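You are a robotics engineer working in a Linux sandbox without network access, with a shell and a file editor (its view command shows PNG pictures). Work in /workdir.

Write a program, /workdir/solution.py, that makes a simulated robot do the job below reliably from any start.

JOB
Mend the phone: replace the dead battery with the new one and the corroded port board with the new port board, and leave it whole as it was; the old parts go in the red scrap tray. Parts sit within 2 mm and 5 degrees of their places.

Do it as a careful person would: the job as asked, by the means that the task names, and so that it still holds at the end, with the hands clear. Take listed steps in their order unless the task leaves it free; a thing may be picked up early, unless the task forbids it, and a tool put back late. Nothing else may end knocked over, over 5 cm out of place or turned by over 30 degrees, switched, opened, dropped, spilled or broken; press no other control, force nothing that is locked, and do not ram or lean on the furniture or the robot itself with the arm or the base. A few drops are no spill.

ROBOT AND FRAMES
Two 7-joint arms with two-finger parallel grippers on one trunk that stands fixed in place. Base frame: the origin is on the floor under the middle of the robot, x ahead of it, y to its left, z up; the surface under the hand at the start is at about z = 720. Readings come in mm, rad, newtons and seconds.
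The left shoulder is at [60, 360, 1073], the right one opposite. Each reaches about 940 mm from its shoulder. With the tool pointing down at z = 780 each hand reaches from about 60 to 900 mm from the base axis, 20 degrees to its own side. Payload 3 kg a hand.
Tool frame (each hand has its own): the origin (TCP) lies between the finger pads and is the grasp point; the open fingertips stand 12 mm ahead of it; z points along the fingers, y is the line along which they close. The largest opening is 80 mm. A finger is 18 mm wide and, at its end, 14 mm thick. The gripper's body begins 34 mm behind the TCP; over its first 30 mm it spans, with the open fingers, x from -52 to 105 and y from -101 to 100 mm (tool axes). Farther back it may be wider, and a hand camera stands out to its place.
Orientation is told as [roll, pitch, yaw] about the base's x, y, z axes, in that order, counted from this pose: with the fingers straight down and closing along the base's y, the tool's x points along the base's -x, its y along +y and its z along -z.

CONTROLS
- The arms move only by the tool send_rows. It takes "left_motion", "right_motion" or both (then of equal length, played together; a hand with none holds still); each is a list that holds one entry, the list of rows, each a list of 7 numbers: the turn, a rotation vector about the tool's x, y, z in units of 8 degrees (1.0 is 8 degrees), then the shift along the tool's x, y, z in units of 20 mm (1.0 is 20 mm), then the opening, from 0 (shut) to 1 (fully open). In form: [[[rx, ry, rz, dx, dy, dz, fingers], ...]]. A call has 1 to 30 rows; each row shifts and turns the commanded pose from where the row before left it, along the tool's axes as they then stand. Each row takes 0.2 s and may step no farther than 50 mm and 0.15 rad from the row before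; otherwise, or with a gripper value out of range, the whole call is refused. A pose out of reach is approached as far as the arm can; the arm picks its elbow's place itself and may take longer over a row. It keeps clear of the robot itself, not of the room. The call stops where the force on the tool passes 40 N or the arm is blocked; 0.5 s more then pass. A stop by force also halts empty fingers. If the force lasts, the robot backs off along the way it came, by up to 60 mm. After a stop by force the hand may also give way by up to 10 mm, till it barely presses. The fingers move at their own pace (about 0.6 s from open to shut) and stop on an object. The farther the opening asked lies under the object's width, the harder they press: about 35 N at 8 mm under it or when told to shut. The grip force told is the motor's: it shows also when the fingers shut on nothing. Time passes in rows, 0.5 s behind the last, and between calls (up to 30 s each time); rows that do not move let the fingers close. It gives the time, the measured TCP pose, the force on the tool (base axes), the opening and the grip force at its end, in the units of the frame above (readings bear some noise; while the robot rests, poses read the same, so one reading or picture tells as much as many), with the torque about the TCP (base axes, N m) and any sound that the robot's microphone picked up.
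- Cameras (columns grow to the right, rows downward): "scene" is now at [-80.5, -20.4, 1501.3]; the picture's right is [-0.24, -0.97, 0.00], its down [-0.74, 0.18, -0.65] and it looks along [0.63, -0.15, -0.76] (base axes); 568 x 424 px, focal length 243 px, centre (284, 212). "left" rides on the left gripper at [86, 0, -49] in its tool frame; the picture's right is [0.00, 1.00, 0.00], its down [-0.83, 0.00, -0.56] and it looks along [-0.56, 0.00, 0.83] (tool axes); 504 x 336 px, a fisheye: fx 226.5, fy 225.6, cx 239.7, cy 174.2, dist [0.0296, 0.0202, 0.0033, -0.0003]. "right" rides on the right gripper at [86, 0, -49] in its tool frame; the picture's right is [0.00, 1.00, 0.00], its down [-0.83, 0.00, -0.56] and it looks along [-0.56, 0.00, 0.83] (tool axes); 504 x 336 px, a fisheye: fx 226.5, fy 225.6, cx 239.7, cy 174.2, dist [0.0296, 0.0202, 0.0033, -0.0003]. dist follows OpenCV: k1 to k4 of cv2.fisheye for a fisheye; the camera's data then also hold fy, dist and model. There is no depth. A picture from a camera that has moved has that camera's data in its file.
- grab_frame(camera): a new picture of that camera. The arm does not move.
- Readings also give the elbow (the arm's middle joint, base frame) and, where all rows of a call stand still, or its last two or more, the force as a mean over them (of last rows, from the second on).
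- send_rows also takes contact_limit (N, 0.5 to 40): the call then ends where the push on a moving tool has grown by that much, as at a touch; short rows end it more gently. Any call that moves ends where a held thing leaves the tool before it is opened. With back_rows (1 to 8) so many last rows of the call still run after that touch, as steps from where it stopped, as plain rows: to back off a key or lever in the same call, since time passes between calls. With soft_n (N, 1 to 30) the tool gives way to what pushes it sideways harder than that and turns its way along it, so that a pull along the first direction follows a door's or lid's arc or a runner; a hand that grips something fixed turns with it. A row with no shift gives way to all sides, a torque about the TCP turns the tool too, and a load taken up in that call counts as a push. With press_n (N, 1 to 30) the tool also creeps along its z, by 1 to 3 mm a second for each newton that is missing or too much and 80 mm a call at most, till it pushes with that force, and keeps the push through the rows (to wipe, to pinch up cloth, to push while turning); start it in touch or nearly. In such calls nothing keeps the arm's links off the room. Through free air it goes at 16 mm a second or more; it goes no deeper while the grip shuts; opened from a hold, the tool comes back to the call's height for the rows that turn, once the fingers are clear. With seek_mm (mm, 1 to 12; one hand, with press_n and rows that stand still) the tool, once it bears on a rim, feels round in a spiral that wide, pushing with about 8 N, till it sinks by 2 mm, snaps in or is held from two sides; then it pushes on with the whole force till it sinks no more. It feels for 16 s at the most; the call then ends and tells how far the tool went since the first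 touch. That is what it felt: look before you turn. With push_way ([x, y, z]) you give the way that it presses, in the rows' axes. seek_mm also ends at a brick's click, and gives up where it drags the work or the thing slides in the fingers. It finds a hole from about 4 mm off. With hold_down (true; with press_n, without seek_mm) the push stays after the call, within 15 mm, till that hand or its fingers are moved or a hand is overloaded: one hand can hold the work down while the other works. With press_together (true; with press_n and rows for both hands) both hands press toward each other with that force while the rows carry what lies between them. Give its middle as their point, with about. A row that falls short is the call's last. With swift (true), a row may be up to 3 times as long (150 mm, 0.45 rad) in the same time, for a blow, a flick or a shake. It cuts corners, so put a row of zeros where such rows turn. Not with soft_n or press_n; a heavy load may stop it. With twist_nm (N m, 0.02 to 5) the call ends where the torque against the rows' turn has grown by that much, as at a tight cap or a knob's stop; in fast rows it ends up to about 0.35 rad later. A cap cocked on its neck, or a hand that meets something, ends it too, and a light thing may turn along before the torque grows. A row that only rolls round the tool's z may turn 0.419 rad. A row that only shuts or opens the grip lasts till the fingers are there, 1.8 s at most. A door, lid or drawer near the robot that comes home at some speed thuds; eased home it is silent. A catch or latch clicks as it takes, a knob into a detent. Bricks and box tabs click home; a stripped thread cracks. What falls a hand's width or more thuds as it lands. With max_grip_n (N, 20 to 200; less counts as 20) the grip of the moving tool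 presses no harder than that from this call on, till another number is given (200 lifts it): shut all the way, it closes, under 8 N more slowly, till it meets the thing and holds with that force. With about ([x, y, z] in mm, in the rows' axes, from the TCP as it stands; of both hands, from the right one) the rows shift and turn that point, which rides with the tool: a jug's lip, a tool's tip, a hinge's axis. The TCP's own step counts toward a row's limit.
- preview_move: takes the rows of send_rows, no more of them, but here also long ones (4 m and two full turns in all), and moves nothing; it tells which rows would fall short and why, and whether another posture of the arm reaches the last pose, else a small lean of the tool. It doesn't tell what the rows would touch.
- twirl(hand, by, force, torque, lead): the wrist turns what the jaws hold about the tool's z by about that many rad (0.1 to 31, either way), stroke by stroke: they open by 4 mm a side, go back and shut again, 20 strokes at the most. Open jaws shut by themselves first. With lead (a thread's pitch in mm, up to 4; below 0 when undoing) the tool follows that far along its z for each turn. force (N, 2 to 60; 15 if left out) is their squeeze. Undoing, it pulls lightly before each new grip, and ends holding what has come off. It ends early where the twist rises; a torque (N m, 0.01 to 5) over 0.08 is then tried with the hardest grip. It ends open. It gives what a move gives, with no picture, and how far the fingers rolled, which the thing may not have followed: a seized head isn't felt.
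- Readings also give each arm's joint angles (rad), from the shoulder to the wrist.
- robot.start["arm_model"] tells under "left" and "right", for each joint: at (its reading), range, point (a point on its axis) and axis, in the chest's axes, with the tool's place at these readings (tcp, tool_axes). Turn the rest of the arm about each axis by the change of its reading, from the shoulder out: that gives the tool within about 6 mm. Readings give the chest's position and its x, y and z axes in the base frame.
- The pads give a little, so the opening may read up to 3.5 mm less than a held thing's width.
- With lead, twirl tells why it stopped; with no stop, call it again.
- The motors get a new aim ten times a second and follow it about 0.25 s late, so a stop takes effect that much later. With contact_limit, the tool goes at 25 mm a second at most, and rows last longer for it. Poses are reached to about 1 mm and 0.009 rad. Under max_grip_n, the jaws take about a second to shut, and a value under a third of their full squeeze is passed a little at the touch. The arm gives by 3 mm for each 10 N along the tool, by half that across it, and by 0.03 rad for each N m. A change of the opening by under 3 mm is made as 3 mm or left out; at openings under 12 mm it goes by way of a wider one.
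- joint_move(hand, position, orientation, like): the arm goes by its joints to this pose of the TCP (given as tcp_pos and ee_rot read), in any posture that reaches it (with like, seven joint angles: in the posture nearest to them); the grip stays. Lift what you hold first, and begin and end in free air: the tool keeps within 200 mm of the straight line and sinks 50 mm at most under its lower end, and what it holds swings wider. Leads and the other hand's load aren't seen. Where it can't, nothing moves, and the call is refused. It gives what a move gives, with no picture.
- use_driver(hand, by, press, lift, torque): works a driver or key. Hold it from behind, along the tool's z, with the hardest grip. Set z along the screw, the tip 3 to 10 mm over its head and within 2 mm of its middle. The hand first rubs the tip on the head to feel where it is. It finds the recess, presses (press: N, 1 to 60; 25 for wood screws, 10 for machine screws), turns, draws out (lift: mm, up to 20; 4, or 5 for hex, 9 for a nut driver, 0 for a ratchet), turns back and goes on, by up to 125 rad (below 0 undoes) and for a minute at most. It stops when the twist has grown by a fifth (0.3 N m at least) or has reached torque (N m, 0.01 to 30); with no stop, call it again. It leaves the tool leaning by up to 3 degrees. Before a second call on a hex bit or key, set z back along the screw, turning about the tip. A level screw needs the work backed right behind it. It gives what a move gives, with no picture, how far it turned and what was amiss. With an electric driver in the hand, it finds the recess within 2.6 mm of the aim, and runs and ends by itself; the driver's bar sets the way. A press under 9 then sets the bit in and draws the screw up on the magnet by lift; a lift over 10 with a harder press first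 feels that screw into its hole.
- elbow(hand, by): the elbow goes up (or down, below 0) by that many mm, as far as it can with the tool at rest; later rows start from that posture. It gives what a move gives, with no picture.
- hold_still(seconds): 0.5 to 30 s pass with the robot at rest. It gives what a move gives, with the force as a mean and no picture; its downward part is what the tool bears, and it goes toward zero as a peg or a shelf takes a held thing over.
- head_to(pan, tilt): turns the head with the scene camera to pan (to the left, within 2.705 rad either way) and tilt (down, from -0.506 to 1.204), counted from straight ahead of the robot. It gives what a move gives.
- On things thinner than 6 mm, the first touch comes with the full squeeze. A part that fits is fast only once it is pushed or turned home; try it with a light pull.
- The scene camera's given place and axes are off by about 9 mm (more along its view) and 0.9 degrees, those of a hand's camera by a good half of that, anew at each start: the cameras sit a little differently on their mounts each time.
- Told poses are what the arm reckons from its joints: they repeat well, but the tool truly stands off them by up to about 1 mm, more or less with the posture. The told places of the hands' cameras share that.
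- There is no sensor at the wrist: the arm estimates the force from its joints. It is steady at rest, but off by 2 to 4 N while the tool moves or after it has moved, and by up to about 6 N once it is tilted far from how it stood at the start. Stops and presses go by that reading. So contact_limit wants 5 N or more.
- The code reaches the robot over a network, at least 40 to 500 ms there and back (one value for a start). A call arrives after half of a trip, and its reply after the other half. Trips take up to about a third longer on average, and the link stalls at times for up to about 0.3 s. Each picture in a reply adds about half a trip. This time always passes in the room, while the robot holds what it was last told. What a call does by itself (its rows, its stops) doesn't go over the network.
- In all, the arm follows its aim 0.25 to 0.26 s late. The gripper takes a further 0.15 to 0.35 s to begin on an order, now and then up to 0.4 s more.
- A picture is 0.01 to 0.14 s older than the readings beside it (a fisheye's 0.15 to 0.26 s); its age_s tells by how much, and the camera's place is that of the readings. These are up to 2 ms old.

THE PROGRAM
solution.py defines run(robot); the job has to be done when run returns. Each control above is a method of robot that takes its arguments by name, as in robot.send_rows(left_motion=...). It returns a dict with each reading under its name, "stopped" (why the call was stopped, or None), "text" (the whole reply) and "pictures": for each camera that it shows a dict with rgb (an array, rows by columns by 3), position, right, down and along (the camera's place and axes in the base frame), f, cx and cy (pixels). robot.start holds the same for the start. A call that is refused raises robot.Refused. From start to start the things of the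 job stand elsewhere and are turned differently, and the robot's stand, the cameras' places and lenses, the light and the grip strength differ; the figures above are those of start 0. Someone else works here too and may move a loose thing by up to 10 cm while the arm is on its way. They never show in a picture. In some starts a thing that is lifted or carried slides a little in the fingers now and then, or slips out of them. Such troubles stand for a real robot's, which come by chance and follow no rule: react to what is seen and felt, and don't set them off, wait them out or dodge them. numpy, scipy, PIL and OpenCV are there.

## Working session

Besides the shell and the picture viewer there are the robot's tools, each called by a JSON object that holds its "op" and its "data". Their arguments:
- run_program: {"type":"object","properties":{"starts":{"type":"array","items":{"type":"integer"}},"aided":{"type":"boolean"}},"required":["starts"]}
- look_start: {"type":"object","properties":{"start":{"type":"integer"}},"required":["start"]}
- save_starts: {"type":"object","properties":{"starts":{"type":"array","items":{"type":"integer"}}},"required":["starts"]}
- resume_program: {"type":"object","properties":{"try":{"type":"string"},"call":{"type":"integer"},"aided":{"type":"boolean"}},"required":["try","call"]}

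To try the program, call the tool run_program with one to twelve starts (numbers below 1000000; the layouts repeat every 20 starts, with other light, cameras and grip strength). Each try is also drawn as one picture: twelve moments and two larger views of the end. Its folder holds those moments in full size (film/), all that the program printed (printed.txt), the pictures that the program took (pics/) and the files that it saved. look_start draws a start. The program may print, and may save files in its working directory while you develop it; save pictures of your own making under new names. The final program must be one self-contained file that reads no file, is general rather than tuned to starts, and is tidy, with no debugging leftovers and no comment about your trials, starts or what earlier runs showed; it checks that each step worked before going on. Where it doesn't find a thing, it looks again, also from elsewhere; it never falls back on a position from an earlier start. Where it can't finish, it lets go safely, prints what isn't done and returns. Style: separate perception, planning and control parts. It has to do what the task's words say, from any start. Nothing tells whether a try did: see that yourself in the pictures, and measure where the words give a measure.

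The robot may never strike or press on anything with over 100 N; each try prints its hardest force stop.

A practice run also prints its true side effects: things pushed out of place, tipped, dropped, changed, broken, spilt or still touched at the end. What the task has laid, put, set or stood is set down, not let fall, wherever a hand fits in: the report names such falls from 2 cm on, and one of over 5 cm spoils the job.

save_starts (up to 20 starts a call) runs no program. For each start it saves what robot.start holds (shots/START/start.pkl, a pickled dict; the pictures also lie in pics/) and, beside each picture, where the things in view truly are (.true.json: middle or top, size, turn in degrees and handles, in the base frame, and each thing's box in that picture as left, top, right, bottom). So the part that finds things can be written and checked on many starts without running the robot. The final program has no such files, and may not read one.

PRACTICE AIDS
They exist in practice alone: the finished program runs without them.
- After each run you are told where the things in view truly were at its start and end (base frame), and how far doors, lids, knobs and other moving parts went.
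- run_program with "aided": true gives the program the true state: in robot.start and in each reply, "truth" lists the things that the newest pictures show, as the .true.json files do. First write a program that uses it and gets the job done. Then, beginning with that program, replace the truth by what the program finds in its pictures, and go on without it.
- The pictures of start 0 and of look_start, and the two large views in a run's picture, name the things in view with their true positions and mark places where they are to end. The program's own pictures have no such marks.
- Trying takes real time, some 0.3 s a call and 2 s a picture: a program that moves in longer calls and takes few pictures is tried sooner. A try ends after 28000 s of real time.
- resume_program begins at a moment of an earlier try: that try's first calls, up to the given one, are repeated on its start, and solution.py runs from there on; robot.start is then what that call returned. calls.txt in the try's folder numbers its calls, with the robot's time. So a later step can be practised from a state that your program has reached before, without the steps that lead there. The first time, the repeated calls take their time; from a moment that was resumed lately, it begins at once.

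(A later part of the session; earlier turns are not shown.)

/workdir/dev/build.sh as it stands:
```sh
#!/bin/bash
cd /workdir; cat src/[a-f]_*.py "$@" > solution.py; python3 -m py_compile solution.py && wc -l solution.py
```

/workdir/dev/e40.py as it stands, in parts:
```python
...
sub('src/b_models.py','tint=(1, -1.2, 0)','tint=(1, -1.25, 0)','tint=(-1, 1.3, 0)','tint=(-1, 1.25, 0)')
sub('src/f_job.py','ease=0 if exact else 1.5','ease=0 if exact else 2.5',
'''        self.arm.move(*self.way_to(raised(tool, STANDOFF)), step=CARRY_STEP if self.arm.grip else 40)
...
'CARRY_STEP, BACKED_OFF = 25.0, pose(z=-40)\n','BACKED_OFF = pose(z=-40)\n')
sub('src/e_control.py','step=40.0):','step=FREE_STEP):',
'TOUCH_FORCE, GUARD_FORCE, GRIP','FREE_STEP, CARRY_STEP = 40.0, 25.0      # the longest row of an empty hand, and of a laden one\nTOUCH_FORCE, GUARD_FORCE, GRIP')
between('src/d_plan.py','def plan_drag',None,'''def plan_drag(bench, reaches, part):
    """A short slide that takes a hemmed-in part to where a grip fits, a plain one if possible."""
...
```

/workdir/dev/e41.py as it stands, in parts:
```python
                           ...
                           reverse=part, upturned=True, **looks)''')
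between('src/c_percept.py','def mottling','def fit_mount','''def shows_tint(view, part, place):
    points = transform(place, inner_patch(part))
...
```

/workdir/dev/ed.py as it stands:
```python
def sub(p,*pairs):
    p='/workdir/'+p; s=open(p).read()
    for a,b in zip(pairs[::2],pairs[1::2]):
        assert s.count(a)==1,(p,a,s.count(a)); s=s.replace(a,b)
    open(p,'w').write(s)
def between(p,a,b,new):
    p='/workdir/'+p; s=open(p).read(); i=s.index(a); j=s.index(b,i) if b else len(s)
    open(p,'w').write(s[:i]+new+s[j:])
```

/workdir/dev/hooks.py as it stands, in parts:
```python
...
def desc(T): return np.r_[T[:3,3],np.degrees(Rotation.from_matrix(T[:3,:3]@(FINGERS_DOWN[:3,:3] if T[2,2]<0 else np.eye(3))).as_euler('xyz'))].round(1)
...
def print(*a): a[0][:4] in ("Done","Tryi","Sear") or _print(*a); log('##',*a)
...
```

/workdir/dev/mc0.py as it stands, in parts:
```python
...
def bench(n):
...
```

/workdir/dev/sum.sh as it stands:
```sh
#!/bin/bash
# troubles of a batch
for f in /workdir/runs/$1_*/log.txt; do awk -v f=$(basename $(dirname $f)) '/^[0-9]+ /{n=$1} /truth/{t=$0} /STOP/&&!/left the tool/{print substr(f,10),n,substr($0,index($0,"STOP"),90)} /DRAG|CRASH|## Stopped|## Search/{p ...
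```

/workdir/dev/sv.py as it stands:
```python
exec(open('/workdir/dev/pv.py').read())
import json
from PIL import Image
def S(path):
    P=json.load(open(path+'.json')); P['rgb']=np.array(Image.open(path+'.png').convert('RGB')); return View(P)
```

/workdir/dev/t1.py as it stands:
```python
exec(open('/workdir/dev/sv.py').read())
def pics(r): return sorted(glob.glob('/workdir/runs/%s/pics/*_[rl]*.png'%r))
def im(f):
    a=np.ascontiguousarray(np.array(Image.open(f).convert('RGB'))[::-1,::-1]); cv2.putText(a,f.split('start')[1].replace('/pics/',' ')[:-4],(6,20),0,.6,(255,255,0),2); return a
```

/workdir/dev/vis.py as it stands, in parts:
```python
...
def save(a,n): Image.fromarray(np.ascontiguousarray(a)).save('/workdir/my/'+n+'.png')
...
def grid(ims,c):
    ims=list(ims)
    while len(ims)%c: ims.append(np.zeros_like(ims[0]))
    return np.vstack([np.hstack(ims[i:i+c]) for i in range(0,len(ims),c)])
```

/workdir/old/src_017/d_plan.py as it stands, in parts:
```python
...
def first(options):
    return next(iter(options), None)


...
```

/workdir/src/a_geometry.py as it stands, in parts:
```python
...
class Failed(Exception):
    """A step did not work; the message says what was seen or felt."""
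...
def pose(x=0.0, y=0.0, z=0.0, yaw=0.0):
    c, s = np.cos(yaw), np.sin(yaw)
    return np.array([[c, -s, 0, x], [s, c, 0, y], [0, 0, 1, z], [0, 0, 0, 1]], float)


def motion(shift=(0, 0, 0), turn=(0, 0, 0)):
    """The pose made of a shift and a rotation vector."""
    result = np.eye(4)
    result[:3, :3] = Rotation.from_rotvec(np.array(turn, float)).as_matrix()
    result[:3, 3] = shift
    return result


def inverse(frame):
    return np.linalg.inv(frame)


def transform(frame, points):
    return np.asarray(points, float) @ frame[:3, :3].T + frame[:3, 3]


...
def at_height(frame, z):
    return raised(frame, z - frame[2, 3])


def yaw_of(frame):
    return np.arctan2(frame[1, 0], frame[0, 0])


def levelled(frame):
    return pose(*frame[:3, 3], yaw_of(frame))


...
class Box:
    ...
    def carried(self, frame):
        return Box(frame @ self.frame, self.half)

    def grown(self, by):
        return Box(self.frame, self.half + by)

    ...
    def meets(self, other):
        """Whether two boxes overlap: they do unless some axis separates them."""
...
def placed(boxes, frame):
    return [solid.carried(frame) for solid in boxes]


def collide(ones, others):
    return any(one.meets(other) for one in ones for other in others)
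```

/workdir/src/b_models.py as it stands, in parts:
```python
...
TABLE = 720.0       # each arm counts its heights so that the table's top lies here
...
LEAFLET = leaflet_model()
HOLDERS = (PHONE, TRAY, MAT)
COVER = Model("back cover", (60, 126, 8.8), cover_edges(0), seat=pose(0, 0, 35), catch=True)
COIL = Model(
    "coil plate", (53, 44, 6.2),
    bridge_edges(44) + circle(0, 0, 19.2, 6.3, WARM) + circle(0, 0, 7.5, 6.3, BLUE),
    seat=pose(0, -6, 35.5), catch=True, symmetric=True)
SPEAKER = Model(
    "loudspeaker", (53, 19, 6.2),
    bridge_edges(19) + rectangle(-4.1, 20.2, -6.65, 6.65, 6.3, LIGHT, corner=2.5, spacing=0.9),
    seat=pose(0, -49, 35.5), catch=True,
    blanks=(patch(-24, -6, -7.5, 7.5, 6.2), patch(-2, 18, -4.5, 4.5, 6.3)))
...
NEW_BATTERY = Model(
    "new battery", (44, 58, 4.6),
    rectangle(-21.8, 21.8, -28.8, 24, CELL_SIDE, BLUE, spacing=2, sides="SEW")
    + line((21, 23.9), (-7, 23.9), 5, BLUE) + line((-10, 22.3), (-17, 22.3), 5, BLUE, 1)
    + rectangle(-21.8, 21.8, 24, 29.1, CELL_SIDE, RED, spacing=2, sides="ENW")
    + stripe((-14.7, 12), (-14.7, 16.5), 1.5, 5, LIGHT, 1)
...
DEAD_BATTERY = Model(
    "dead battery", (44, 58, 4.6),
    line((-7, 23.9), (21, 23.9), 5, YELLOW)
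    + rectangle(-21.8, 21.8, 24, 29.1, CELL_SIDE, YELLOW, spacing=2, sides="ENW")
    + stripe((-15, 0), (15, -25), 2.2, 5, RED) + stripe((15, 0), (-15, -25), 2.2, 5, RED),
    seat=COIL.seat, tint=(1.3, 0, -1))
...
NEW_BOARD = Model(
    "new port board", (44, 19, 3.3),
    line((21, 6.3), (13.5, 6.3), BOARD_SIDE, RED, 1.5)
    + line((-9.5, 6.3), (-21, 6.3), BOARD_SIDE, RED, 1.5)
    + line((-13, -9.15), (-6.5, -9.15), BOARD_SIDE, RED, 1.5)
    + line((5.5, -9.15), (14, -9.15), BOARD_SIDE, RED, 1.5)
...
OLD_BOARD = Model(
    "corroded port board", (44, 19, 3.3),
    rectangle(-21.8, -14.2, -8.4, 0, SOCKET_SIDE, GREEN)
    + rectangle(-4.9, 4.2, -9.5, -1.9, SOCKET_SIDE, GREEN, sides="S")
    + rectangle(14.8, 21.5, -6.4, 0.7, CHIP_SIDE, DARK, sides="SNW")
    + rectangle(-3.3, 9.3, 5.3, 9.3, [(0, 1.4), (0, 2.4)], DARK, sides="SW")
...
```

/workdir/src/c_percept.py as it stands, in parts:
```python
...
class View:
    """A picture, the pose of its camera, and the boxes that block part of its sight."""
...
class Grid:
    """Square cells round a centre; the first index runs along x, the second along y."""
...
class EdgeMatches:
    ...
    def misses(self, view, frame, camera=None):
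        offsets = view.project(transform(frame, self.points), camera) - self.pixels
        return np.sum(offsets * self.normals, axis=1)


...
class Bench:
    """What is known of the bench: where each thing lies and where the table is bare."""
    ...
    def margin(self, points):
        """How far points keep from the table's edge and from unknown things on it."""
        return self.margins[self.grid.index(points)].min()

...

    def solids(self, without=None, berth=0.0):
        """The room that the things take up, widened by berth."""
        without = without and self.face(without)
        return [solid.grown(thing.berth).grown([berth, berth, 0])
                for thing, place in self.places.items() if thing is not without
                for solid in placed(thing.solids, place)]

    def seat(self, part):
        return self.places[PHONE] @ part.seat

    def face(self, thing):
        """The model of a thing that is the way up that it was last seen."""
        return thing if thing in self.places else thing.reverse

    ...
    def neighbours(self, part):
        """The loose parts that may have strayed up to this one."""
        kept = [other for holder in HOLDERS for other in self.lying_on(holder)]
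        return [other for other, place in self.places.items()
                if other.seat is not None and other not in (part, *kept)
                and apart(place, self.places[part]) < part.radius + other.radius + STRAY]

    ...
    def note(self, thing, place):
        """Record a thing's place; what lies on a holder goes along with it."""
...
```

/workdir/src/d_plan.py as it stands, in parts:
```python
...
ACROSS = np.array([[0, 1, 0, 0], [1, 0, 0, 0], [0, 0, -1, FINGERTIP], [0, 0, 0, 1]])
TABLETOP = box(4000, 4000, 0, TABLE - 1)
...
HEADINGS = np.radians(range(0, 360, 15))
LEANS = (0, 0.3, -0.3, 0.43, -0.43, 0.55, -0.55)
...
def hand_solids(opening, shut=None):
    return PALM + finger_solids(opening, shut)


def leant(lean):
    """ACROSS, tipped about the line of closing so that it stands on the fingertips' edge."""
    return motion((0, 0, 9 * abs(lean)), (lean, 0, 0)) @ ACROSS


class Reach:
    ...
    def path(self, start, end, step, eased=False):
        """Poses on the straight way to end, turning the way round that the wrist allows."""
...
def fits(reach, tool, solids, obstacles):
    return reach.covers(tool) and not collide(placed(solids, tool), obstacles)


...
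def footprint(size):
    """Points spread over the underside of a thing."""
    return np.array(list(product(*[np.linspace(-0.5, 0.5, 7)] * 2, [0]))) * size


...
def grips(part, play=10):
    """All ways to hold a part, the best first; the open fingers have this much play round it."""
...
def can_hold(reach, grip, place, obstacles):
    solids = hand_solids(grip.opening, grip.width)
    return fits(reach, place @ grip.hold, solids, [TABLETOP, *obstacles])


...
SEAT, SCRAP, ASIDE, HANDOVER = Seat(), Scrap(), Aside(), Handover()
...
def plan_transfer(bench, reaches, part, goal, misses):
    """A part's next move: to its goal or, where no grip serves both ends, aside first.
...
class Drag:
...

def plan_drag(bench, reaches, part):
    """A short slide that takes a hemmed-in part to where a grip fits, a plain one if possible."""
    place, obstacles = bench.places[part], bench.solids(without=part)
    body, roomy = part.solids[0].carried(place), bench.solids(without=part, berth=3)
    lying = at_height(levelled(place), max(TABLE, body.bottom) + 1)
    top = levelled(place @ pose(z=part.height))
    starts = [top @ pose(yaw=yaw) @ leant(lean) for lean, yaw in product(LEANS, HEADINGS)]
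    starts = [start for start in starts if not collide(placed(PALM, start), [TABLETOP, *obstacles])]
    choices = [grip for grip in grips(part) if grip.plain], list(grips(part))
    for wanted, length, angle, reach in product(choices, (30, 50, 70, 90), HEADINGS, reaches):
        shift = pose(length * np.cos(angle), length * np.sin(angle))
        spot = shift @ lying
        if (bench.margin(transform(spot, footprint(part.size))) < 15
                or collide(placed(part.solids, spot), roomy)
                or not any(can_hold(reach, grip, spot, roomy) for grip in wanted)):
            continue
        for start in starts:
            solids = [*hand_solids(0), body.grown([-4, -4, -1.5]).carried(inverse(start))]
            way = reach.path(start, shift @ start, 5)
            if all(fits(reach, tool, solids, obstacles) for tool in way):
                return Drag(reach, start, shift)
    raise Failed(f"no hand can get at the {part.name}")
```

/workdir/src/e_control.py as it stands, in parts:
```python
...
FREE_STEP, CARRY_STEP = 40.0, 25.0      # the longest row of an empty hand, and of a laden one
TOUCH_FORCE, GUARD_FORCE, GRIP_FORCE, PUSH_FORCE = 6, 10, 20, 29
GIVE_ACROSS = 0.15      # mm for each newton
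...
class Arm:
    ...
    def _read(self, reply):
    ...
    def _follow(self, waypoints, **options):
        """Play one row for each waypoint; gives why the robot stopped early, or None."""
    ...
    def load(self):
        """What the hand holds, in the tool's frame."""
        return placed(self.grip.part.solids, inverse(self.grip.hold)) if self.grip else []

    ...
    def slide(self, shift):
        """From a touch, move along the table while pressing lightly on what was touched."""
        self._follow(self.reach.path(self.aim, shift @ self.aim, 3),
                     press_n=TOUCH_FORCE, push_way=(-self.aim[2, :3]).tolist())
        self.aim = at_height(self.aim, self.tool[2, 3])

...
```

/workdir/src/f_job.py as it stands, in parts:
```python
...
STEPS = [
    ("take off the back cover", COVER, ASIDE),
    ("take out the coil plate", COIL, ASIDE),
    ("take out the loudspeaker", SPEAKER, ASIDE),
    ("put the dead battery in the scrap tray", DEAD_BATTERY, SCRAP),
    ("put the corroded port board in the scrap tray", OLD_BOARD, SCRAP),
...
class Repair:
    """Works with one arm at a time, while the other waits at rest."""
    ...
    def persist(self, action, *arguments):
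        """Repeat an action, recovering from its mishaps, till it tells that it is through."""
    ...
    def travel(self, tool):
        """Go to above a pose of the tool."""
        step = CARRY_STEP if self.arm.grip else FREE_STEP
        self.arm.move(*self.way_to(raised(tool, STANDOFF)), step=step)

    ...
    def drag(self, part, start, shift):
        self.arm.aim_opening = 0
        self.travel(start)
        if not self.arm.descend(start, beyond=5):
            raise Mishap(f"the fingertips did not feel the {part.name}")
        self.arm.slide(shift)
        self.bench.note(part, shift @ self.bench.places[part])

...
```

{"op": "run_program", "data": {"starts": [460,463,465,467,470,473,477,479], "aided": true}}

```text
start 460: the program ran to its end; ended at 1171 s after 603 calls; force stops 0; side effects: none; picture: runs/037_start460/film.png
truly, at the start (base frame, mm): new port board middle [411.0, -92.0, 732.0], turned -160.0 degrees; new battery middle [452.0, -167.0, 732.0], turned -145.0 degrees; back cover middle [610.0, -18.0, 759.0], turned -180.0 degrees; red scrap tray top [805.0, -143.0, 724.0], turned -180.0 degrees; leaflet middle [648.0, -401.0, 853.0], turned -180.0 degrees; new parts mat middle [435.0, -136.0, 725.0], turned -151.0 degrees; clamped phone middle [610.0, -27.0, 740.0], turned -180.0 degrees; red scrap tray middle [805.0, -143.0, 734.0], turned -180.0 degrees
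truly, at the end (base frame, mm): new port board middle [611.0, 31.0, 757.0], turned 180.0 degrees; new battery middle [610.0, -12.0, 758.0], turned -180.0 degrees; back cover middle [610.0, -18.0, 759.0], turned 180.0 degrees; dead battery middle [805.0, -177.0, 726.0], turned -179.0 degrees; red scrap tray top [811.0, -143.0, 724.0], turned -180.0 degrees; leaflet middle [648.0, -401.0, 853.0], turned -180.0 degrees

start 463: the program ran to its end; ended at 884 s after 472 calls; force stops 0; side effects: none; picture: runs/037_start463/film.png
truly, at the start (base frame, mm): new port board middle [391.0, -73.0, 732.0], turned 180.0 degrees; new battery middle [405.0, -157.0, 732.0], turned -165.0 degrees; back cover middle [560.0, -18.0, 759.0], turned -180.0 degrees; red scrap tray top [755.0, -143.0, 724.0], turned -180.0 degrees; leaflet middle [619.0, -359.0, 853.0], turned 177.0 degrees; new parts mat middle [399.0, -123.0, 725.0], turned -171.0 degrees; clamped phone middle [560.0, -27.0, 740.0], turned -180.0 degrees; red scrap tray middle [755.0, -143.0, 734.0], turned -180.0 degrees
truly, at the end (base frame, mm): new port board middle [560.0, 31.0, 757.0], turned -180.0 degrees; new battery middle [560.0, -12.0, 758.0], turned -180.0 degrees; back cover middle [560.0, -18.0, 759.0], turned 180.0 degrees; dead battery middle [741.0, -159.0, 726.0], turned 180.0 degrees; corroded port board middle [755.0, -110.0, 726.0], turned 180.0 degrees; red scrap tray top [755.0, -143.0, 724.0], turned -180.0 degrees; leaflet middle [619.0, -359.0, 853.0], turned 177.0 degrees

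start 465: the program ran to its end; ended at 817 s after 502 calls; force stops 0; side effects: none; picture: runs/037_start465/film.png
truly, at the start (base frame, mm): new port board middle [507.0, -133.0, 732.0], turned 142.0 degrees; new battery middle [465.0, -207.0, 732.0], turned 157.0 degrees; back cover middle [660.0, -18.0, 759.0], turned -180.0 degrees; red scrap tray top [855.0, -143.0, 724.0], turned -180.0 degrees; leaflet middle [764.0, -398.0, 853.0], turned 180.0 degrees; clamped phone middle [660.0, -27.0, 740.0], turned -180.0 degrees; new parts mat middle [482.0, -177.0, 725.0], turned 151.0 degrees; red scrap tray middle [855.0, -143.0, 734.0], turned -180.0 degrees
truly, at the end (base frame, mm): new port board middle [659.0, 32.0, 757.0], turned -180.0 degrees; new battery middle [659.0, -11.0, 758.0], turned -180.0 degrees; back cover middle [660.0, -18.0, 759.0], turned 180.0 degrees; dead battery middle [864.0, -136.0, 726.0], turned 179.0 degrees; red scrap tray top [855.0, -143.0, 724.0], turned -180.0 degrees; new parts mat middle [482.0, -177.0, 725.0], turned 151.0 degrees

start 467: the program ran to its end; ended at 385 s after 234 calls; force stops 0; side effects: none; picture: runs/037_start467/film.png
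truly, at the start (base frame, mm): new port board middle [698.0, -151.0, 732.0], turned -85.0 degrees; new battery middle [780.0, -130.0, 732.0], turned -70.0 degrees; back cover middle [718.0, 60.0, 759.0], turned -90.0 degrees; red scrap tray top [843.0, 255.0, 724.0], turned -90.0 degrees; clamped phone middle [727.0, 60.0, 740.0], turned -90.0 degrees; camera bezel middle [633.0, 460.0, 731.0], turned -78.0 degrees; camera module middle [698.0, 459.0, 734.0], turned 105.0 degrees; red scrap tray middle [843.0, 255.0, 734.0], turned -90.0 degrees; new parts mat middle [746.0, -138.0, 725.0], turned -76.0 degrees; dual sim holder middle [757.0, 458.0, 731.0], turned 87.0 degrees; camera bezel middle [638.0, 552.0, 731.0], turned -108.0 degrees; charge port board middle [818.0, 459.0, 732.0], turned 78.0 degrees; ribbed drying mat middle [758.0, 505.0, 725.0], turned -90.0 degrees; camera bezel middle [695.0, 551.0, 731.0], turned 77.0 degrees; dual sim holder middle [756.0, 552.0, 731.0], turned -92.0 degrees; charge port board middle [883.0, 458.0, 732.0], turned -107.0 degrees
truly, at the end (base frame, mm): new port board middle [698.0, -151.0, 732.0], turned -85.0 degrees; new battery middle [780.0, -130.0, 732.0], turned -70.0 degrees; loudspeaker middle [633.0, 264.0, 723.0], turned -90.0 degrees; coil plate middle [681.0, 263.0, 723.0], turned -90.0 degrees; back cover middle [682.0, 180.0, 724.0], turned -90.0 degrees; dead battery middle [811.0, 254.0, 726.0], turned -90.0 degrees; corroded port board middle [707.0, 132.0, 731.0], turned -38.0 degrees; red scrap tray top [843.0, 255.0, 724.0], turned -90.0 degrees
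Stopped: no hand can get at the corroded port board.
Not done: put the corroded port board in the scrap tray; fit the new port board; fit the new battery; refit the loudspeaker; refit the coil plate; refit the back cover; see that the dead battery is still in the tray; see that the corroded port board is still in the tray.

start 470: the program ran to its end; ended at 830 s after 463 calls; force stops 0; side effects: none; picture: runs/037_start470/film.png
truly, at the start (base frame, mm): new port board middle [459.0, -149.0, 732.0], turned -175.0 degrees; new battery middle [479.0, -232.0, 732.0], turned -160.0 degrees; back cover middle [660.0, -118.0, 759.0], turned -180.0 degrees; red scrap tray top [855.0, -243.0, 724.0], turned -180.0 degrees; clamped phone middle [660.0, -127.0, 740.0], turned -180.0 degrees; new parts mat middle [471.0, -198.0, 725.0], turned -166.0 degrees; leaflet middle [723.0, -439.0, 853.0], turned 180.0 degrees
truly, at the end (base frame, mm): new port board middle [660.0, -69.0, 757.0], turned -180.0 degrees; new battery middle [660.0, -112.0, 758.0], turned -180.0 degrees; back cover middle [660.0, -118.0, 759.0], turned -180.0 degrees; dead battery middle [827.0, -250.0, 726.0], turned 90.0 degrees; corroded port board middle [850.0, -211.0, 726.0], turned -180.0 degrees; red scrap tray top [848.0, -243.0, 724.0], turned -180.0 degrees; new parts mat middle [471.0, -198.0, 725.0], turned -166.0 degrees

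start 473: the program ran to its end; ended at 369 s after 176 calls; force stops 0; side effects: none; picture: runs/037_start473/film.png
truly, at the start (base frame, mm): new port board middle [362.0, -43.0, 732.0], turned 170.0 degrees; new battery middle [361.0, -128.0, 732.0], turned -175.0 degrees; back cover middle [560.0, -18.0, 759.0], turned -180.0 degrees; red scrap tray top [755.0, -143.0, 724.0], turned -180.0 degrees; leaflet middle [578.0, -410.0, 853.0], turned 176.0 degrees; red scrap tray middle [755.0, -143.0, 734.0], turned -180.0 degrees; clamped phone middle [560.0, -27.0, 740.0], turned -180.0 degrees; new parts mat middle [361.0, -93.0, 725.0], turned 179.0 degrees; camera bezel middle [960.0, 68.0, 731.0], turned -168.0 degrees
truly, at the end (base frame, mm): new port board middle [362.0, -43.0, 732.0], turned 170.0 degrees; new battery middle [361.0, -128.0, 732.0], turned -175.0 degrees; loudspeaker middle [579.0, -113.0, 739.0], turned 162.0 degrees; coil plate middle [560.0, -150.0, 723.0], turned -180.0 degrees; back cover middle [415.0, 43.0, 724.0], turned -90.0 degrees; dead battery middle [560.0, -12.0, 758.0], turned 180.0 degrees; corroded port board middle [560.0, 31.0, 757.0], turned 180.0 degrees; red scrap tray top [755.0, -143.0, 724.0], turned -180.0 degrees; leaflet middle [578.0, -410.0, 853.0], turned 176.0 degrees
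Stopped: no hand can get at the loudspeaker.
Not done: take out the loudspeaker; put the dead battery in the scrap tray; put the corroded port board in the scrap tray; fit the new port board; fit the new battery; refit the loudspeaker; refit the coil plate; refit the back cover; see that the dead battery is still in the tray; see that the corroded port board is still in the tray.

start 477: the program ran to its end; ended at 957 s after 518 calls; force stops 0; side effects: none; picture: runs/037_start477/film.png
truly, at the start (base frame, mm): new port board middle [355.0, -55.0, 732.0], turned -175.0 degrees; new battery middle [377.0, -138.0, 732.0], turned -160.0 degrees; back cover middle [560.0, -68.0, 759.0], turned -180.0 degrees; red scrap tray top [755.0, -193.0, 724.0], turned -180.0 degrees; leaflet middle [508.0, -437.0, 853.0], turned 176.0 degrees; red scrap tray middle [755.0, -193.0, 734.0], turned -180.0 degrees; clamped phone middle [560.0, -77.0, 740.0], turned -180.0 degrees
truly, at the end (base frame, mm): new port board middle [560.0, -19.0, 757.0], turned 180.0 degrees; new battery middle [560.0, -62.0, 758.0], turned -180.0 degrees; back cover middle [560.0, -68.0, 759.0], turned 180.0 degrees; dead battery middle [755.0, -224.0, 726.0], turned 180.0 degrees; corroded port board middle [754.0, -162.0, 726.0], turned 90.0 degrees; red scrap tray top [755.0, -193.0, 724.0], turned -180.0 degrees; leaflet middle [508.0, -437.0, 853.0], turned 176.0 degrees

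start 479: the program ran to its end; ended at 722 s after 419 calls; force stops 0; side effects: none; picture: runs/037_start479/film.png
truly, at the start (base frame, mm): new port board middle [399.0, -47.0, 732.0], turned 147.0 degrees; new battery middle [364.0, -125.0, 732.0], turned 162.0 degrees; back cover middle [560.0, -68.0, 759.0], turned -180.0 degrees; red scrap tray top [755.0, -193.0, 724.0], turned -180.0 degrees; leaflet middle [543.0, -420.0, 853.0], turned -180.0 degrees; clamped phone middle [560.0, -77.0, 740.0], turned -180.0 degrees; red scrap tray middle [755.0, -193.0, 734.0], turned -180.0 degrees; new parts mat middle [379.0, -93.0, 725.0], turned 156.0 degrees; camera bezel middle [960.0, 18.0, 731.0], turned -168.0 degrees; camera module middle [959.0, -48.0, 734.0], turned 16.0 degrees
truly, at the end (base frame, mm): new port board middle [560.0, -19.0, 757.0], turned 180.0 degrees; new battery middle [561.0, -62.0, 758.0], turned 180.0 degrees; back cover middle [560.0, -68.0, 759.0], turned -180.0 degrees; dead battery middle [754.0, -225.0, 726.0], turned -180.0 degrees; corroded port board middle [755.0, -161.0, 726.0], turned -180.0 degrees; red scrap tray top [755.0, -193.0, 724.0], turned -180.0 degrees; leaflet middle [543.0, -420.0, 853.0], turned -180.0 degrees
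```

```bash
cd /workdir; dev/sum.sh 037 | grep -v -E "Searching" | cut -c1-125; for r in 467 473; do grep -E "SPOT|PLAN|truth|##|DRAG" runs/037_start$r/log.txt | tail -9 | head -7| sed 's/  */ /g' | cut -c1-130; done; cd dev; cat > t9.py <<'E'
exec(open('/workdir/dev/t1.py').read())
save(grid([im(f) for r in ('037_start467','037_start473') for f in pics(r)[-2:]],2),'a')
E
python3 t9.py
```

```text
460 73 the back cover is not held; the fingers are 0 mm apart. |  back cover [543. -1. 738. 180. 27.]
460 94 the back cover is not held; the fingers are 0 mm apart. |  back cover [ 541. -2. 737. -180. 24.]
460 END 603 drops 6
463 END 472 drops 7
465 233 the new port board is not held; the fingers are 34 mm apart. |  new port board [ 503. -130. 732. 142. 5.]
465 END 502 drops 4
467 232 ## Stopped: no hand can get at the corroded port board.
467 END 234 drops 5
470 END 463 drops 5
473 174 ## Stopped: no hand can get at the loudspeaker.
473 END 176 drops 2
477 399 the coil plate is not held; the fingers are 0 mm apart. |  coil plate [ 573. -207. 723. -155. 0.]
477 END 518 drops 5
479 END 419 drops 3
 SPOT 212 corroded port board 0.94 [668.7 59.3 755.5 0. 0. -90. ] vs guess [ 0.4 -0.3 0. 0.1] seat [ 0.1 -0.5 0. 0. 0. 0.1] 0.1s
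 PLAN corroded port board Scrap [0. 0. 0.9 0. 0. 0. ] 5 3 [828. 294.5 724. 0. 0. -0.1] 0.5s
 truth corroded port board [669. 59. 766. -90. 0.]
 truth corroded port board [707. 132. 731. -38. 29.]
## Trying again: the left hand was stopped: dropped.
 SPOT 226 corroded port board 0.91 [707.4 131.1 729.3 -20.3 -18.1 -38.2] vs guess [ 4.4 -36.3 0.5 14.6] 3.1s
 SPOT 232 corroded port board 0.94 [707.7 131.4 729.9 -23.3 -19.3 -37.6] vs guess [0.2 0.2 0.7 0.1] 0.2s
 SPOT 156 loudspeaker 0.00 [ 590.2 -161.8 720. 0. 0. -178.3] vs guess [ 9.2 0.8 -6.2 1.9] 2.1s
 SPOT 156 loudspeaker 0.00 [ 599.6 -171.7 726.2 0. 0. 156.5] vs guess [ -0.3 10.7 0. -23.3] 2.3s
 SPOT 156 loudspeaker 0.83 [688.1 -95.7 738. 0.6 -5.8 94. ] vs guess [-88.5 -65.7 11.8 -85.7] 1.7s
 SPOT 159 loudspeaker 0.70 [562. -66.8 728.2 0.1 -3.1 -3.6] vs guess [-92.3 -94.5 2. 176.6] 3.7s
 SPOT 165 loudspeaker 0.00 [560.6 -68.8 729.8 2.4 -7. -2.5] vs guess [-1.1 -2.1 1.7 1.1] 4.0s
 SPOT 168 loudspeaker 0.92 [ 577.5 -112.1 736.2 6.2 -35.3 162. ] vs guess [-108. -49.3 10. -17.7] 1.3s
 SPOT 174 loudspeaker 0.91 [ 577.2 -112.9 736.2 7.9 -35. 162.3] vs guess [-0. 0.8 -0.2 0.2] 0.3s
```

View /workdir/my/a.png

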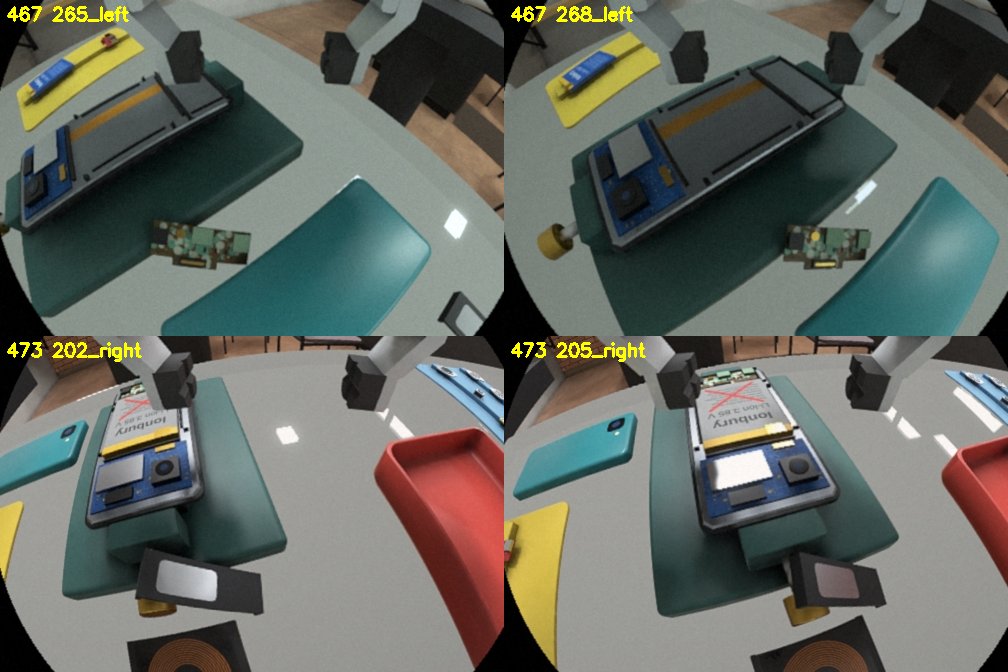

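```bash
cd /workdir/dev; cat > e42.py <<'E'
from ed import *
between('src/c_percept.py','    def solids(self, without','    def seat(self, part)','''    def solids(self, without=None, berth=0.0, nor=()):
        """The room that the things take up, widened by berth."""
        left_out = [without and self.face(without), *nor]
        return [solid.grown(thing.berth).grown([berth, berth, 0])
                for thing, place in self.places.items() if thing not in left_out
                for solid in placed(thing.solids, place)]

''')
between('src/d_plan.py','def plan_drag',None,'''def presses(part, place):
    """Poses of the tool with its shut fingertips on a part, the best first."""
    offsets = [(0, 0), (0.3, 0), (-0.3, 0), (0, 0.3), (0, -0.3)]
    for lean, offset, heading in product(LEANS, offsets, HEADINGS):
        point = transform(place, np.multiply([*offset, 1], part.size))
        yield pose(*point, yaw_of(place) + heading) @ leant(lean)


def drags(bench, reach, part, wanted, shoved):
    """Slides that take a part to where a wanted grip fits, pushing aside the things shoved."""
    place = bench.places[part]
    obstacles, roomy = (bench.solids(without=part, berth=berth, nor=shoved) for berth in (0, 3))
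    body = part.solids[0].grown([-4, -4, -1.5]).carried(place)
    lying = at_height(levelled(place), max(TABLE + 1, body.bottom - 0.5))
    # A part that leans on something slides off it.
    in_the_way = [solid for solid in obstacles if not solid.meets(body)]
    hand = hand_solids(0)
    starts = [start for start in presses(part, place)
              if fits(reach, start, hand, [TABLETOP, *bench.solids(without=part)])]
    for length, heading in product((30, 50, 70, 90), HEADINGS):
        shift = pose(length * np.cos(heading), length * np.sin(heading))
        way = [pose(*share * shift[:2, 3]) for share in np.linspace(1, 0, length // 5)]
        spot = shift @ lying
        if (bench.margin(transform(spot, footprint(part.size))) > 15
                and not collide(placed(part.solids, spot), roomy)
                and not collide([body.carried(step) for step in way], in_the_way)
                and any(can_hold(reach, grip, spot, roomy) for grip in wanted)):
            yield from (Drag(reach, start, shift) for start in starts
                        if all(fits(reach, step @ start, hand, obstacles) for step in way))


def plan_drag(bench, reaches, part):
    """A short slide that frees a hemmed-in part, if need be by shoving other parts along."""
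    every = list(grips(part))
    plain = [grip for grip in every if grip.plain]
    choices = (plain, []), (every, []), (plain, bench.neighbours(part))
    for (wanted, shoved), reach in product(choices, reaches):
        for drag in drags(bench, reach, part, wanted, shoved):
            return drag
    raise Failed(f"no hand can get at the {part.name}")


''')
sub('src/f_job.py','''        self.arm.aim_opening = 0
        self.travel(start)
''','''        self.misses.append(start)
        self.arm.aim_opening = 0
        self.travel(start)
''')
E
python3 e42.py; cat > t9.py <<'E'
from mc0 import *
for run,n,p in (('037_start467',232,OLD_BOARD),('037_start473',174,SPEAKER),('036_start450',321,SPEAKER)):
    b0,rs=bench(int(run[-3:])%20); v=W(run,n); b=B(v); b.grid,b.margins=b0.grid,b0.margins
    if v.P['state']['side']=='left': rs=rs[::-1]
    s=b.spot([W(run,n-3),v],p,b.places[p]); b.note(p,s.pose); t=time.time()
    print(desc(s.pose),plan_transfer(b,rs,p,ASIDE,[]) is None)
    d=plan_drag(b,rs,p); print(d.reach is rs[0],desc(d.start@inverse(ACROSS)),d.shift[:2,3],round(time.time()-t))
E
python3 t9.py; grep -n "grab_frame" ../runs/037_start467/calls.txt | tail -4 | cut -c1-80;  grep -n "grab_frame" ../runs/037_start473/calls.txt | tail -2 | cut -c1-80; ls | grep -i res
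```

```text
[708.19 132.86 731.68   6.41 -17.37 -38.69] True
True [707.2  133.18 734.81   0.     0.    -8.69] [21.21 21.21] 12
[ 564.01 -107.34  738.68   -4.33   16.25  -19.49] False
True [ 580.19 -112.56  742.87   17.19    0.     85.51] [ -0. -50.] 3
[ 659.01 -277.95  720.      0.      0.   -177.1 ] False
True [ 659.01 -277.95  726.2     0.      0.      2.9 ] [30.  0.] 2
223:223 358.3 s grab_frame
226:226 361.0 s grab_frame
229:229 366.9 s grab_frame
232:232 369.6 s grab_frame
171:171 337.0 s grab_frame
174:174 339.7 s grab_frame
stress.py
```

```bash
cd /workdir/dev; grep -n "def presses\|def drags\|def plan_drag" ../src/d_plan.py; cat > t9.py <<'E'
from mc0 import *
for run,n,p,x in (('037_start467',232,OLD_BOARD,[707.7,131.4,729.9,-23.3,-19.3,-37.6]),('037_start473',174,SPEAKER,[577.2,-112.9,736.2,7.9,-35.,162.3])):
    b0,rs=bench(int(run[-3:])%20); v=W(run,n); b=B(v); b.grid,b.margins=b0.grid,b0.margins
    if v.P['state']['side']=='left': rs=rs[::-1]
    b.note(p,motion(x[:3],Rotation.from_euler('xyz',x[3:],degrees=True).as_rotvec())); t=time.time()
    print(plan_transfer(b,rs,p,ASIDE,[]) is None)
    d=plan_drag(b,rs,p); print(d.reach is rs[0],desc(d.start@inverse(ACROSS)),d.shift[:2,3],round(time.time()-t))
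E
python3 t9.py; ls /workdir/dev/*.py | xargs grep -l "robot.start" | head -20
```

```text
354:def presses(part, place):
362:def drags(bench, reach, part, wanted, shoved):
385:def plan_drag(bench, reaches, part):
True
True [707.7  133.05 732.76   0.     0.    -7.6 ] [21.21 21.21] 10
True
True [ 580.81 -113.16  741.23    0.      0.    -92.7 ] [ 49.5 -49.5] 7
/workdir/dev/base.py
/workdir/dev/crowd.py
/workdir/dev/flip.py
/workdir/dev/moved.py
/workdir/dev/x1.py
```

```bash
cd /workdir/dev; cat > mkres.py <<'E'
from mc0 import *
import base64,zlib
out={}
for run,n,step in eval(sys.argv[1]):
    st=W(run,n).P['state']; b=Bench(View(load(sorted(glob.glob('/workdir/runs/%s/s[0-9]*.pkl'%run))[-1])))
    out[run]=dict(places={k:v.tolist() for k,v in st['places'].items()},centre=st['centre'].tolist(),side=st['side'],arms={k:(m.tolist(),float(h),bool(c)) for k,(m,h,c) in st['arms'].items()},margins=np.minimum(b.margins,255).astype(int).tolist(),step=step,tcp=W(run,n).tool[:3,3].tolist())
blob=base64.b64encode(zlib.compress(json.dumps(out).encode())).decode()
open('res.py','w').write('''

# ---- practice only: go on from a saved state
import base64 as _b, zlib as _z, json as _j
_ST=_j.loads(_z.decompress(_b.b64decode(%r)))
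def _prep(s):
    st=min(_ST.values(),key=lambda st:np.linalg.norm(np.subtract(st['tcp'],s.robot.start[st['side']+'_tcp_pos'])))
    M={m.name:m for m in (COVER,COIL,SPEAKER,NEW_BATTERY,DEAD_BATTERY,NEW_BOARD,OLD_BOARD,LEAFLET,*HOLDERS)}
    b=s.bench=Bench.__new__(Bench); b.places={M[k]:np.array(v) for k,v in st['places'].items()}; b.grid=Grid(np.array(st['centre']),420,4); b.margins=np.array(st['margins'],float)
    for a in (s.arm,s.idle):
        m,a.height_error,a.calibrated=st['arms'][a.side]; a.mount=np.array(m); a._read(s.robot.start); a.aim=a.tool; a.aim_opening=a.opening
    if st['side']=='left': s.arm,s.idle=s.idle,s.arm
    return st['step']
def _run(robot):
    s=Repair(robot); k=_prep(s)
    for w,p,g in STEPS[k:k+1]: s.persist(s.advance,p,g); print('OK',w)
'''%blob)
E
python3 mkres.py "[('037_start467',232,4),('037_start473',174,2)]" && cd .. && dev/build.sh dev/hooks.py dev/res.py
```

```text
1840 solution.py
```

{"op": "resume_program", "data": {"try": "037_start467", "call": 232, "aided": true}}

```text
start 467: the program ran to its end; ended at 528 s after 97 calls; force stops 0; side effects: none; picture: runs/038_start467/film.png
truly, at the start (base frame, mm): new port board middle [698.0, -151.0, 732.0], turned -85.0 degrees; new battery middle [780.0, -130.0, 732.0], turned -70.0 degrees; back cover middle [718.0, 60.0, 759.0], turned -90.0 degrees; red scrap tray top [843.0, 255.0, 724.0], turned -90.0 degrees; clamped phone middle [727.0, 60.0, 740.0], turned -90.0 degrees; camera bezel middle [633.0, 460.0, 731.0], turned -78.0 degrees; camera module middle [698.0, 459.0, 734.0], turned 105.0 degrees; red scrap tray middle [843.0, 255.0, 734.0], turned -90.0 degrees; new parts mat middle [746.0, -138.0, 725.0], turned -76.0 degrees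; dual sim holder middle [757.0, 458.0, 731.0], turned 87.0 degrees; camera bezel middle [638.0, 552.0, 731.0], turned -108.0 degrees; charge port board middle [818.0, 459.0, 732.0], turned 78.0 degrees; ribbed drying mat middle [758.0, 505.0, 725.0], turned -90.0 degrees; camera bezel middle [695.0, 551.0, 731.0], turned 77.0 degrees; dual sim holder middle [756.0, 552.0, 731.0], turned -92.0 degrees; charge port board middle [883.0, 458.0, 732.0], turned -107.0 degrees
truly, at the end (base frame, mm): new port board middle [698.0, -151.0, 732.0], turned -85.0 degrees; new battery middle [780.0, -130.0, 732.0], turned -70.0 degrees; loudspeaker middle [633.0, 264.0, 723.0], turned -90.0 degrees; coil plate middle [681.0, 263.0, 723.0], turned -90.0 degrees; back cover middle [689.0, 187.0, 724.0], turned -89.0 degrees; dead battery middle [811.0, 254.0, 726.0], turned -90.0 degrees; corroded port board middle [836.0, 294.0, 726.0], turned 0.0 degrees; red scrap tray top [843.0, 255.0, 724.0], turned -90.0 degrees; red scrap tray middle [843.0, 255.0, 734.0], turned -90.0 degrees; clamped phone middle [727.0, 60.0, 740.0], turned -90.0 degrees; charge port board middle [818.0, 459.0, 732.0], turned 78.0 degrees; dual sim holder middle [757.0, 458.0, 731.0], turned 87.0 degrees; camera module middle [698.0, 459.0, 734.0], turned 105.0 degrees; ribbed drying mat middle [758.0, 505.0, 725.0], turned -90.0 degrees; leaflet middle [1098.0, 90.0, 853.0], turned -84.0 degrees; camera bezel middle [633.0, 460.0, 731.0], turned -78.0 degrees
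OK put the corroded port board in the scrap tray
```

{"op": "resume_program", "data": {"try": "037_start473", "call": 174, "aided": true}}

```text
start 473: the program ran to its end; ended at 527 s after 87 calls; force stops 1, the hardest at 40 N; side effects: none; picture: runs/039_start473/film.png
truly, at the start (base frame, mm): new port board middle [362.0, -43.0, 732.0], turned 170.0 degrees; new battery middle [361.0, -128.0, 732.0], turned -175.0 degrees; back cover middle [560.0, -18.0, 759.0], turned -180.0 degrees; red scrap tray top [755.0, -143.0, 724.0], turned -180.0 degrees; leaflet middle [578.0, -410.0, 853.0], turned 176.0 degrees; red scrap tray middle [755.0, -143.0, 734.0], turned -180.0 degrees; clamped phone middle [560.0, -27.0, 740.0], turned -180.0 degrees; new parts mat middle [361.0, -93.0, 725.0], turned 179.0 degrees; camera bezel middle [960.0, 68.0, 731.0], turned -168.0 degrees
truly, at the end (base frame, mm): new port board middle [362.0, -43.0, 732.0], turned 170.0 degrees; new battery middle [361.0, -128.0, 732.0], turned -175.0 degrees; loudspeaker middle [704.0, -18.0, 723.0], turned 180.0 degrees; coil plate middle [560.0, -150.0, 723.0], turned -180.0 degrees; back cover middle [415.0, 43.0, 724.0], turned -90.0 degrees; dead battery middle [560.0, -12.0, 758.0], turned 180.0 degrees; corroded port board middle [560.0, 31.0, 757.0], turned 180.0 degrees; red scrap tray top [755.0, -143.0, 724.0], turned -180.0 degrees; clamped phone middle [560.0, -27.0, 740.0], turned 180.0 degrees; red scrap tray middle [755.0, -143.0, 734.0], turned -180.0 degrees; camera bezel middle [960.0, 68.0, 731.0], turned -168.0 degrees; dual sim holder middle [958.0, -56.0, 731.0], turned -3.0 degrees; charge port board middle [959.0,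 -118.0, 732.0], turned -12.0 degrees; new parts mat middle [361.0, -93.0, 725.0], turned 179.0 degrees; ribbed drying mat middle [1005.0, -58.0, 725.0], turned -180.0 degrees; charge port board middle [958.0, -183.0, 732.0], turned 163.0 degrees
OK take out the loudspeaker
```

```bash
cd /workdir; for r in 038_start467 039_start473; do grep -E "PLAN|DRAG|truth|##|STOP" runs/$r/log.txt | sed 's/  */ /g' | cut -c1-150 | head -14; echo; done; grep -B4 -A2 STOP runs/039_start473/log.txt | sed 's/  */ /g' | cut -c1-260
```

```text
 DRAG corroded port board [707.5 133.1 744.1 0. 0. -97.6] [21.21 21.21] 6.7s
 truth back cover [690. 187. 724. -89. 0.]
 truth corroded port board [712. 137. 722. -19. 0.]
 DRAG corroded port board [ 712.5 136.6 735.3 0. 0. -108.5] [90. 0.] 0.8s
 truth corroded port board [799. 137. 722. -19. 0.]
 truth corroded port board [802. 137. 722. -19. 0.]
 PLAN corroded port board Scrap [0. 0. 0.9 0. 0. 0. ] 0.0 10 [835.8 294.6 724. 0. 0. 0. ] 0.4s
 truth corroded port board [802. 137. 731. -20. 0.]
 truth corroded port board [836. 294. 758. 0. 0.]
 truth corroded port board [836. 294. 733. 0. 0.]
 truth corroded port board [837. 294. 726. 0. 0.]
## OK put the corroded port board in the scrap tray

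## Searching for the loudspeaker.
 DRAG loudspeaker [ 581. -112.9 752.4 0. 0. 177.5] [ 49.5 -49.5] 1.7s
53 t463 r n24 [ 612.9 -144.1 731.9] [ 0. 0. 177.2] o0.0 g0 F[-0.1 0.3 -0.3] STOP stopped in row 17 (right hand): the force on the tool passed its limi
 truth loudspeaker [ 580. -115. 738. 167. 37.]
 PLAN loudspeaker Aside [23.3 -0. 9.6 31.5 0. 90. ] 2.8 10 [ 703.7 -17.8 720. 0. 0. -180. ] 0.8s
 truth loudspeaker [ 580. -116. 747. 166. 37.]
 truth loudspeaker [704. -18. 772. 180. 1.]
 truth loudspeaker [704. -18. 731. 180. 1.]
 truth loudspeaker [704. -17. 723. 180. 0.]
## OK take out the loudspeaker

49 t454 r n14 [ 581.1 -112.2 778.8] [ 0. 0.2 177.3] o0.0 g2 F[-0.9 -0.2 -0.7] 
50 t456 r n7 [ 581.5 -112.4 760. ] [ 0. 0.2 177.2] o0.0 g2 F[-0.4 -0.1 0.2] CL 
51 t457 r n2 [ 581.5 -112.4 760.2] [ 0. 0.2 177.2] o0.0 g1 F[-0.5 -0.3 0.1] 
52 t459 r n21 [ 581.8 -112.1 758.8] [ 0. 0.2 177.2] o0.0 g2 F[0.7 0. 0. ] CL touch
53 t463 r n24 [ 612.9 -144.1 731.9] [ 0. 0. 177.2] o0.0 g0 F[-0.1 0.3 -0.3] STOP stopped in row 17 (right hand): the force on the tool passed its limit at 40 N (the readings are from after the stop); the commanded pose is now the measured one
 truth loudspeaker [ 580. -115. 738. 167. 37.]
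54 t468 r n22 [587.4 -98.4 782.6] [-0.2 0.1 90.1] o0.0 g0 F[0.2 0.4 0.3] 
```

```bash
cd /workdir/dev; cat > e43.py <<'E'
from ed import *
sub('src/e_control.py','''        self._follow(self.reach.path(self.aim, shift @ self.aim, 3),
                     press_n=TOUCH_FORCE, push_way=(-self.aim[2, :3]).tolist())
''','''        self._follow(self.reach.path(self.aim, shift @ self.aim, 3), contact_limit=DRAG_FORCE,
                     press_n=TOUCH_FORCE, push_way=(-self.aim[2, :3]).tolist())
''','TOUCH_FORCE, GUARD_FORCE, GRIP_FORCE, PUSH_FORCE = 6, 10, 20, 29','TOUCH_FORCE, GUARD_FORCE, DRAG_FORCE, GRIP_FORCE, PUSH_FORCE = 6, 10, 15, 20, 29')
E
python3 e43.py; cd ..; dev/build.sh dev/hooks.py dev/res.py
```

```text
1840 solution.py
```

{"op": "resume_program", "data": {"try": "037_start473", "call": 174, "aided": true}}

```text
start 473: the program ran to its end; ended at 473 s after 69 calls; force stops 1, the hardest at 40 N; side effects: none; picture: runs/040_start473/film.png
truly, at the start (base frame, mm): new port board middle [362.0, -43.0, 732.0], turned 170.0 degrees; new battery middle [361.0, -128.0, 732.0], turned -175.0 degrees; back cover middle [560.0, -18.0, 759.0], turned -180.0 degrees; red scrap tray top [755.0, -143.0, 724.0], turned -180.0 degrees; leaflet middle [578.0, -410.0, 853.0], turned 176.0 degrees; red scrap tray middle [755.0, -143.0, 734.0], turned -180.0 degrees; clamped phone middle [560.0, -27.0, 740.0], turned -180.0 degrees; new parts mat middle [361.0, -93.0, 725.0], turned 179.0 degrees; camera bezel middle [960.0, 68.0, 731.0], turned -168.0 degrees
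truly, at the end (base frame, mm): new port board middle [362.0, -43.0, 732.0], turned 170.0 degrees; new battery middle [361.0, -128.0, 732.0], turned -175.0 degrees; loudspeaker middle [704.0, -17.0, 723.0], turned 180.0 degrees; coil plate middle [560.0, -150.0, 723.0], turned -180.0 degrees; back cover middle [415.0, 43.0, 724.0], turned -90.0 degrees; dead battery middle [560.0, -12.0, 758.0], turned 180.0 degrees; corroded port board middle [560.0, 31.0, 757.0], turned 180.0 degrees; red scrap tray top [755.0, -143.0, 724.0], turned -180.0 degrees; clamped phone middle [560.0, -27.0, 740.0], turned 180.0 degrees; red scrap tray middle [755.0, -143.0, 734.0], turned -180.0 degrees; camera bezel middle [960.0, 68.0, 731.0], turned -168.0 degrees; charge port board middle [959.0, -118.0, 732.0], turned -12.0 degrees; new parts mat middle [361.0, -93.0, 725.0], turned 179.0 degrees; ribbed drying mat middle [1005.0, -58.0, 725.0], turned -180.0 degrees; charge port board middle [958.0, -183.0, 732.0], turned 163.0 degrees
OK take out the loudspeaker
```

{"op": "resume_program", "data": {"try": "037_start467", "call": 232, "aided": true}}

```text
start 467: the program ran to its end; ended at 527 s after 99 calls; force stops 0; side effects: none; picture: runs/041_start467/film.png
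truly, at the start (base frame, mm): new port board middle [698.0, -151.0, 732.0], turned -85.0 degrees; new battery middle [780.0, -130.0, 732.0], turned -70.0 degrees; back cover middle [718.0, 60.0, 759.0], turned -90.0 degrees; red scrap tray top [843.0, 255.0, 724.0], turned -90.0 degrees; clamped phone middle [727.0, 60.0, 740.0], turned -90.0 degrees; camera bezel middle [633.0, 460.0, 731.0], turned -78.0 degrees; camera module middle [698.0, 459.0, 734.0], turned 105.0 degrees; red scrap tray middle [843.0, 255.0, 734.0], turned -90.0 degrees; new parts mat middle [746.0, -138.0, 725.0], turned -76.0 degrees; dual sim holder middle [757.0, 458.0, 731.0], turned 87.0 degrees; camera bezel middle [638.0, 552.0, 731.0], turned -108.0 degrees; charge port board middle [818.0, 459.0, 732.0], turned 78.0 degrees; ribbed drying mat middle [758.0, 505.0, 725.0], turned -90.0 degrees; camera bezel middle [695.0, 551.0, 731.0], turned 77.0 degrees; dual sim holder middle [756.0, 552.0, 731.0], turned -92.0 degrees; charge port board middle [883.0, 458.0, 732.0], turned -107.0 degrees
truly, at the end (base frame, mm): new port board middle [698.0, -151.0, 732.0], turned -85.0 degrees; new battery middle [780.0, -130.0, 732.0], turned -70.0 degrees; loudspeaker middle [633.0, 264.0, 723.0], turned -90.0 degrees; coil plate middle [681.0, 263.0, 723.0], turned -90.0 degrees; back cover middle [687.0, 185.0, 724.0], turned -90.0 degrees; dead battery middle [811.0, 254.0, 726.0], turned -90.0 degrees; corroded port board middle [829.0, 258.0, 730.0], turned -3.0 degrees; red scrap tray top [843.0, 255.0, 724.0], turned -90.0 degrees; red scrap tray middle [843.0, 255.0, 734.0], turned -90.0 degrees; clamped phone middle [727.0, 60.0, 740.0], turned -90.0 degrees; charge port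 board middle [818.0, 459.0, 732.0], turned 78.0 degrees; dual sim holder middle [757.0, 458.0, 731.0], turned 87.0 degrees; charge port board middle [883.0, 458.0, 732.0], turned -107.0 degrees; leaflet middle [1098.0, 90.0, 853.0], turned -84.0 degrees; camera module middle [698.0, 459.0, 734.0], turned 105.0 degrees; ribbed drying mat middle [758.0, 505.0, 725.0], turned -90.0 degrees
OK put the corroded port board in the scrap tray
```

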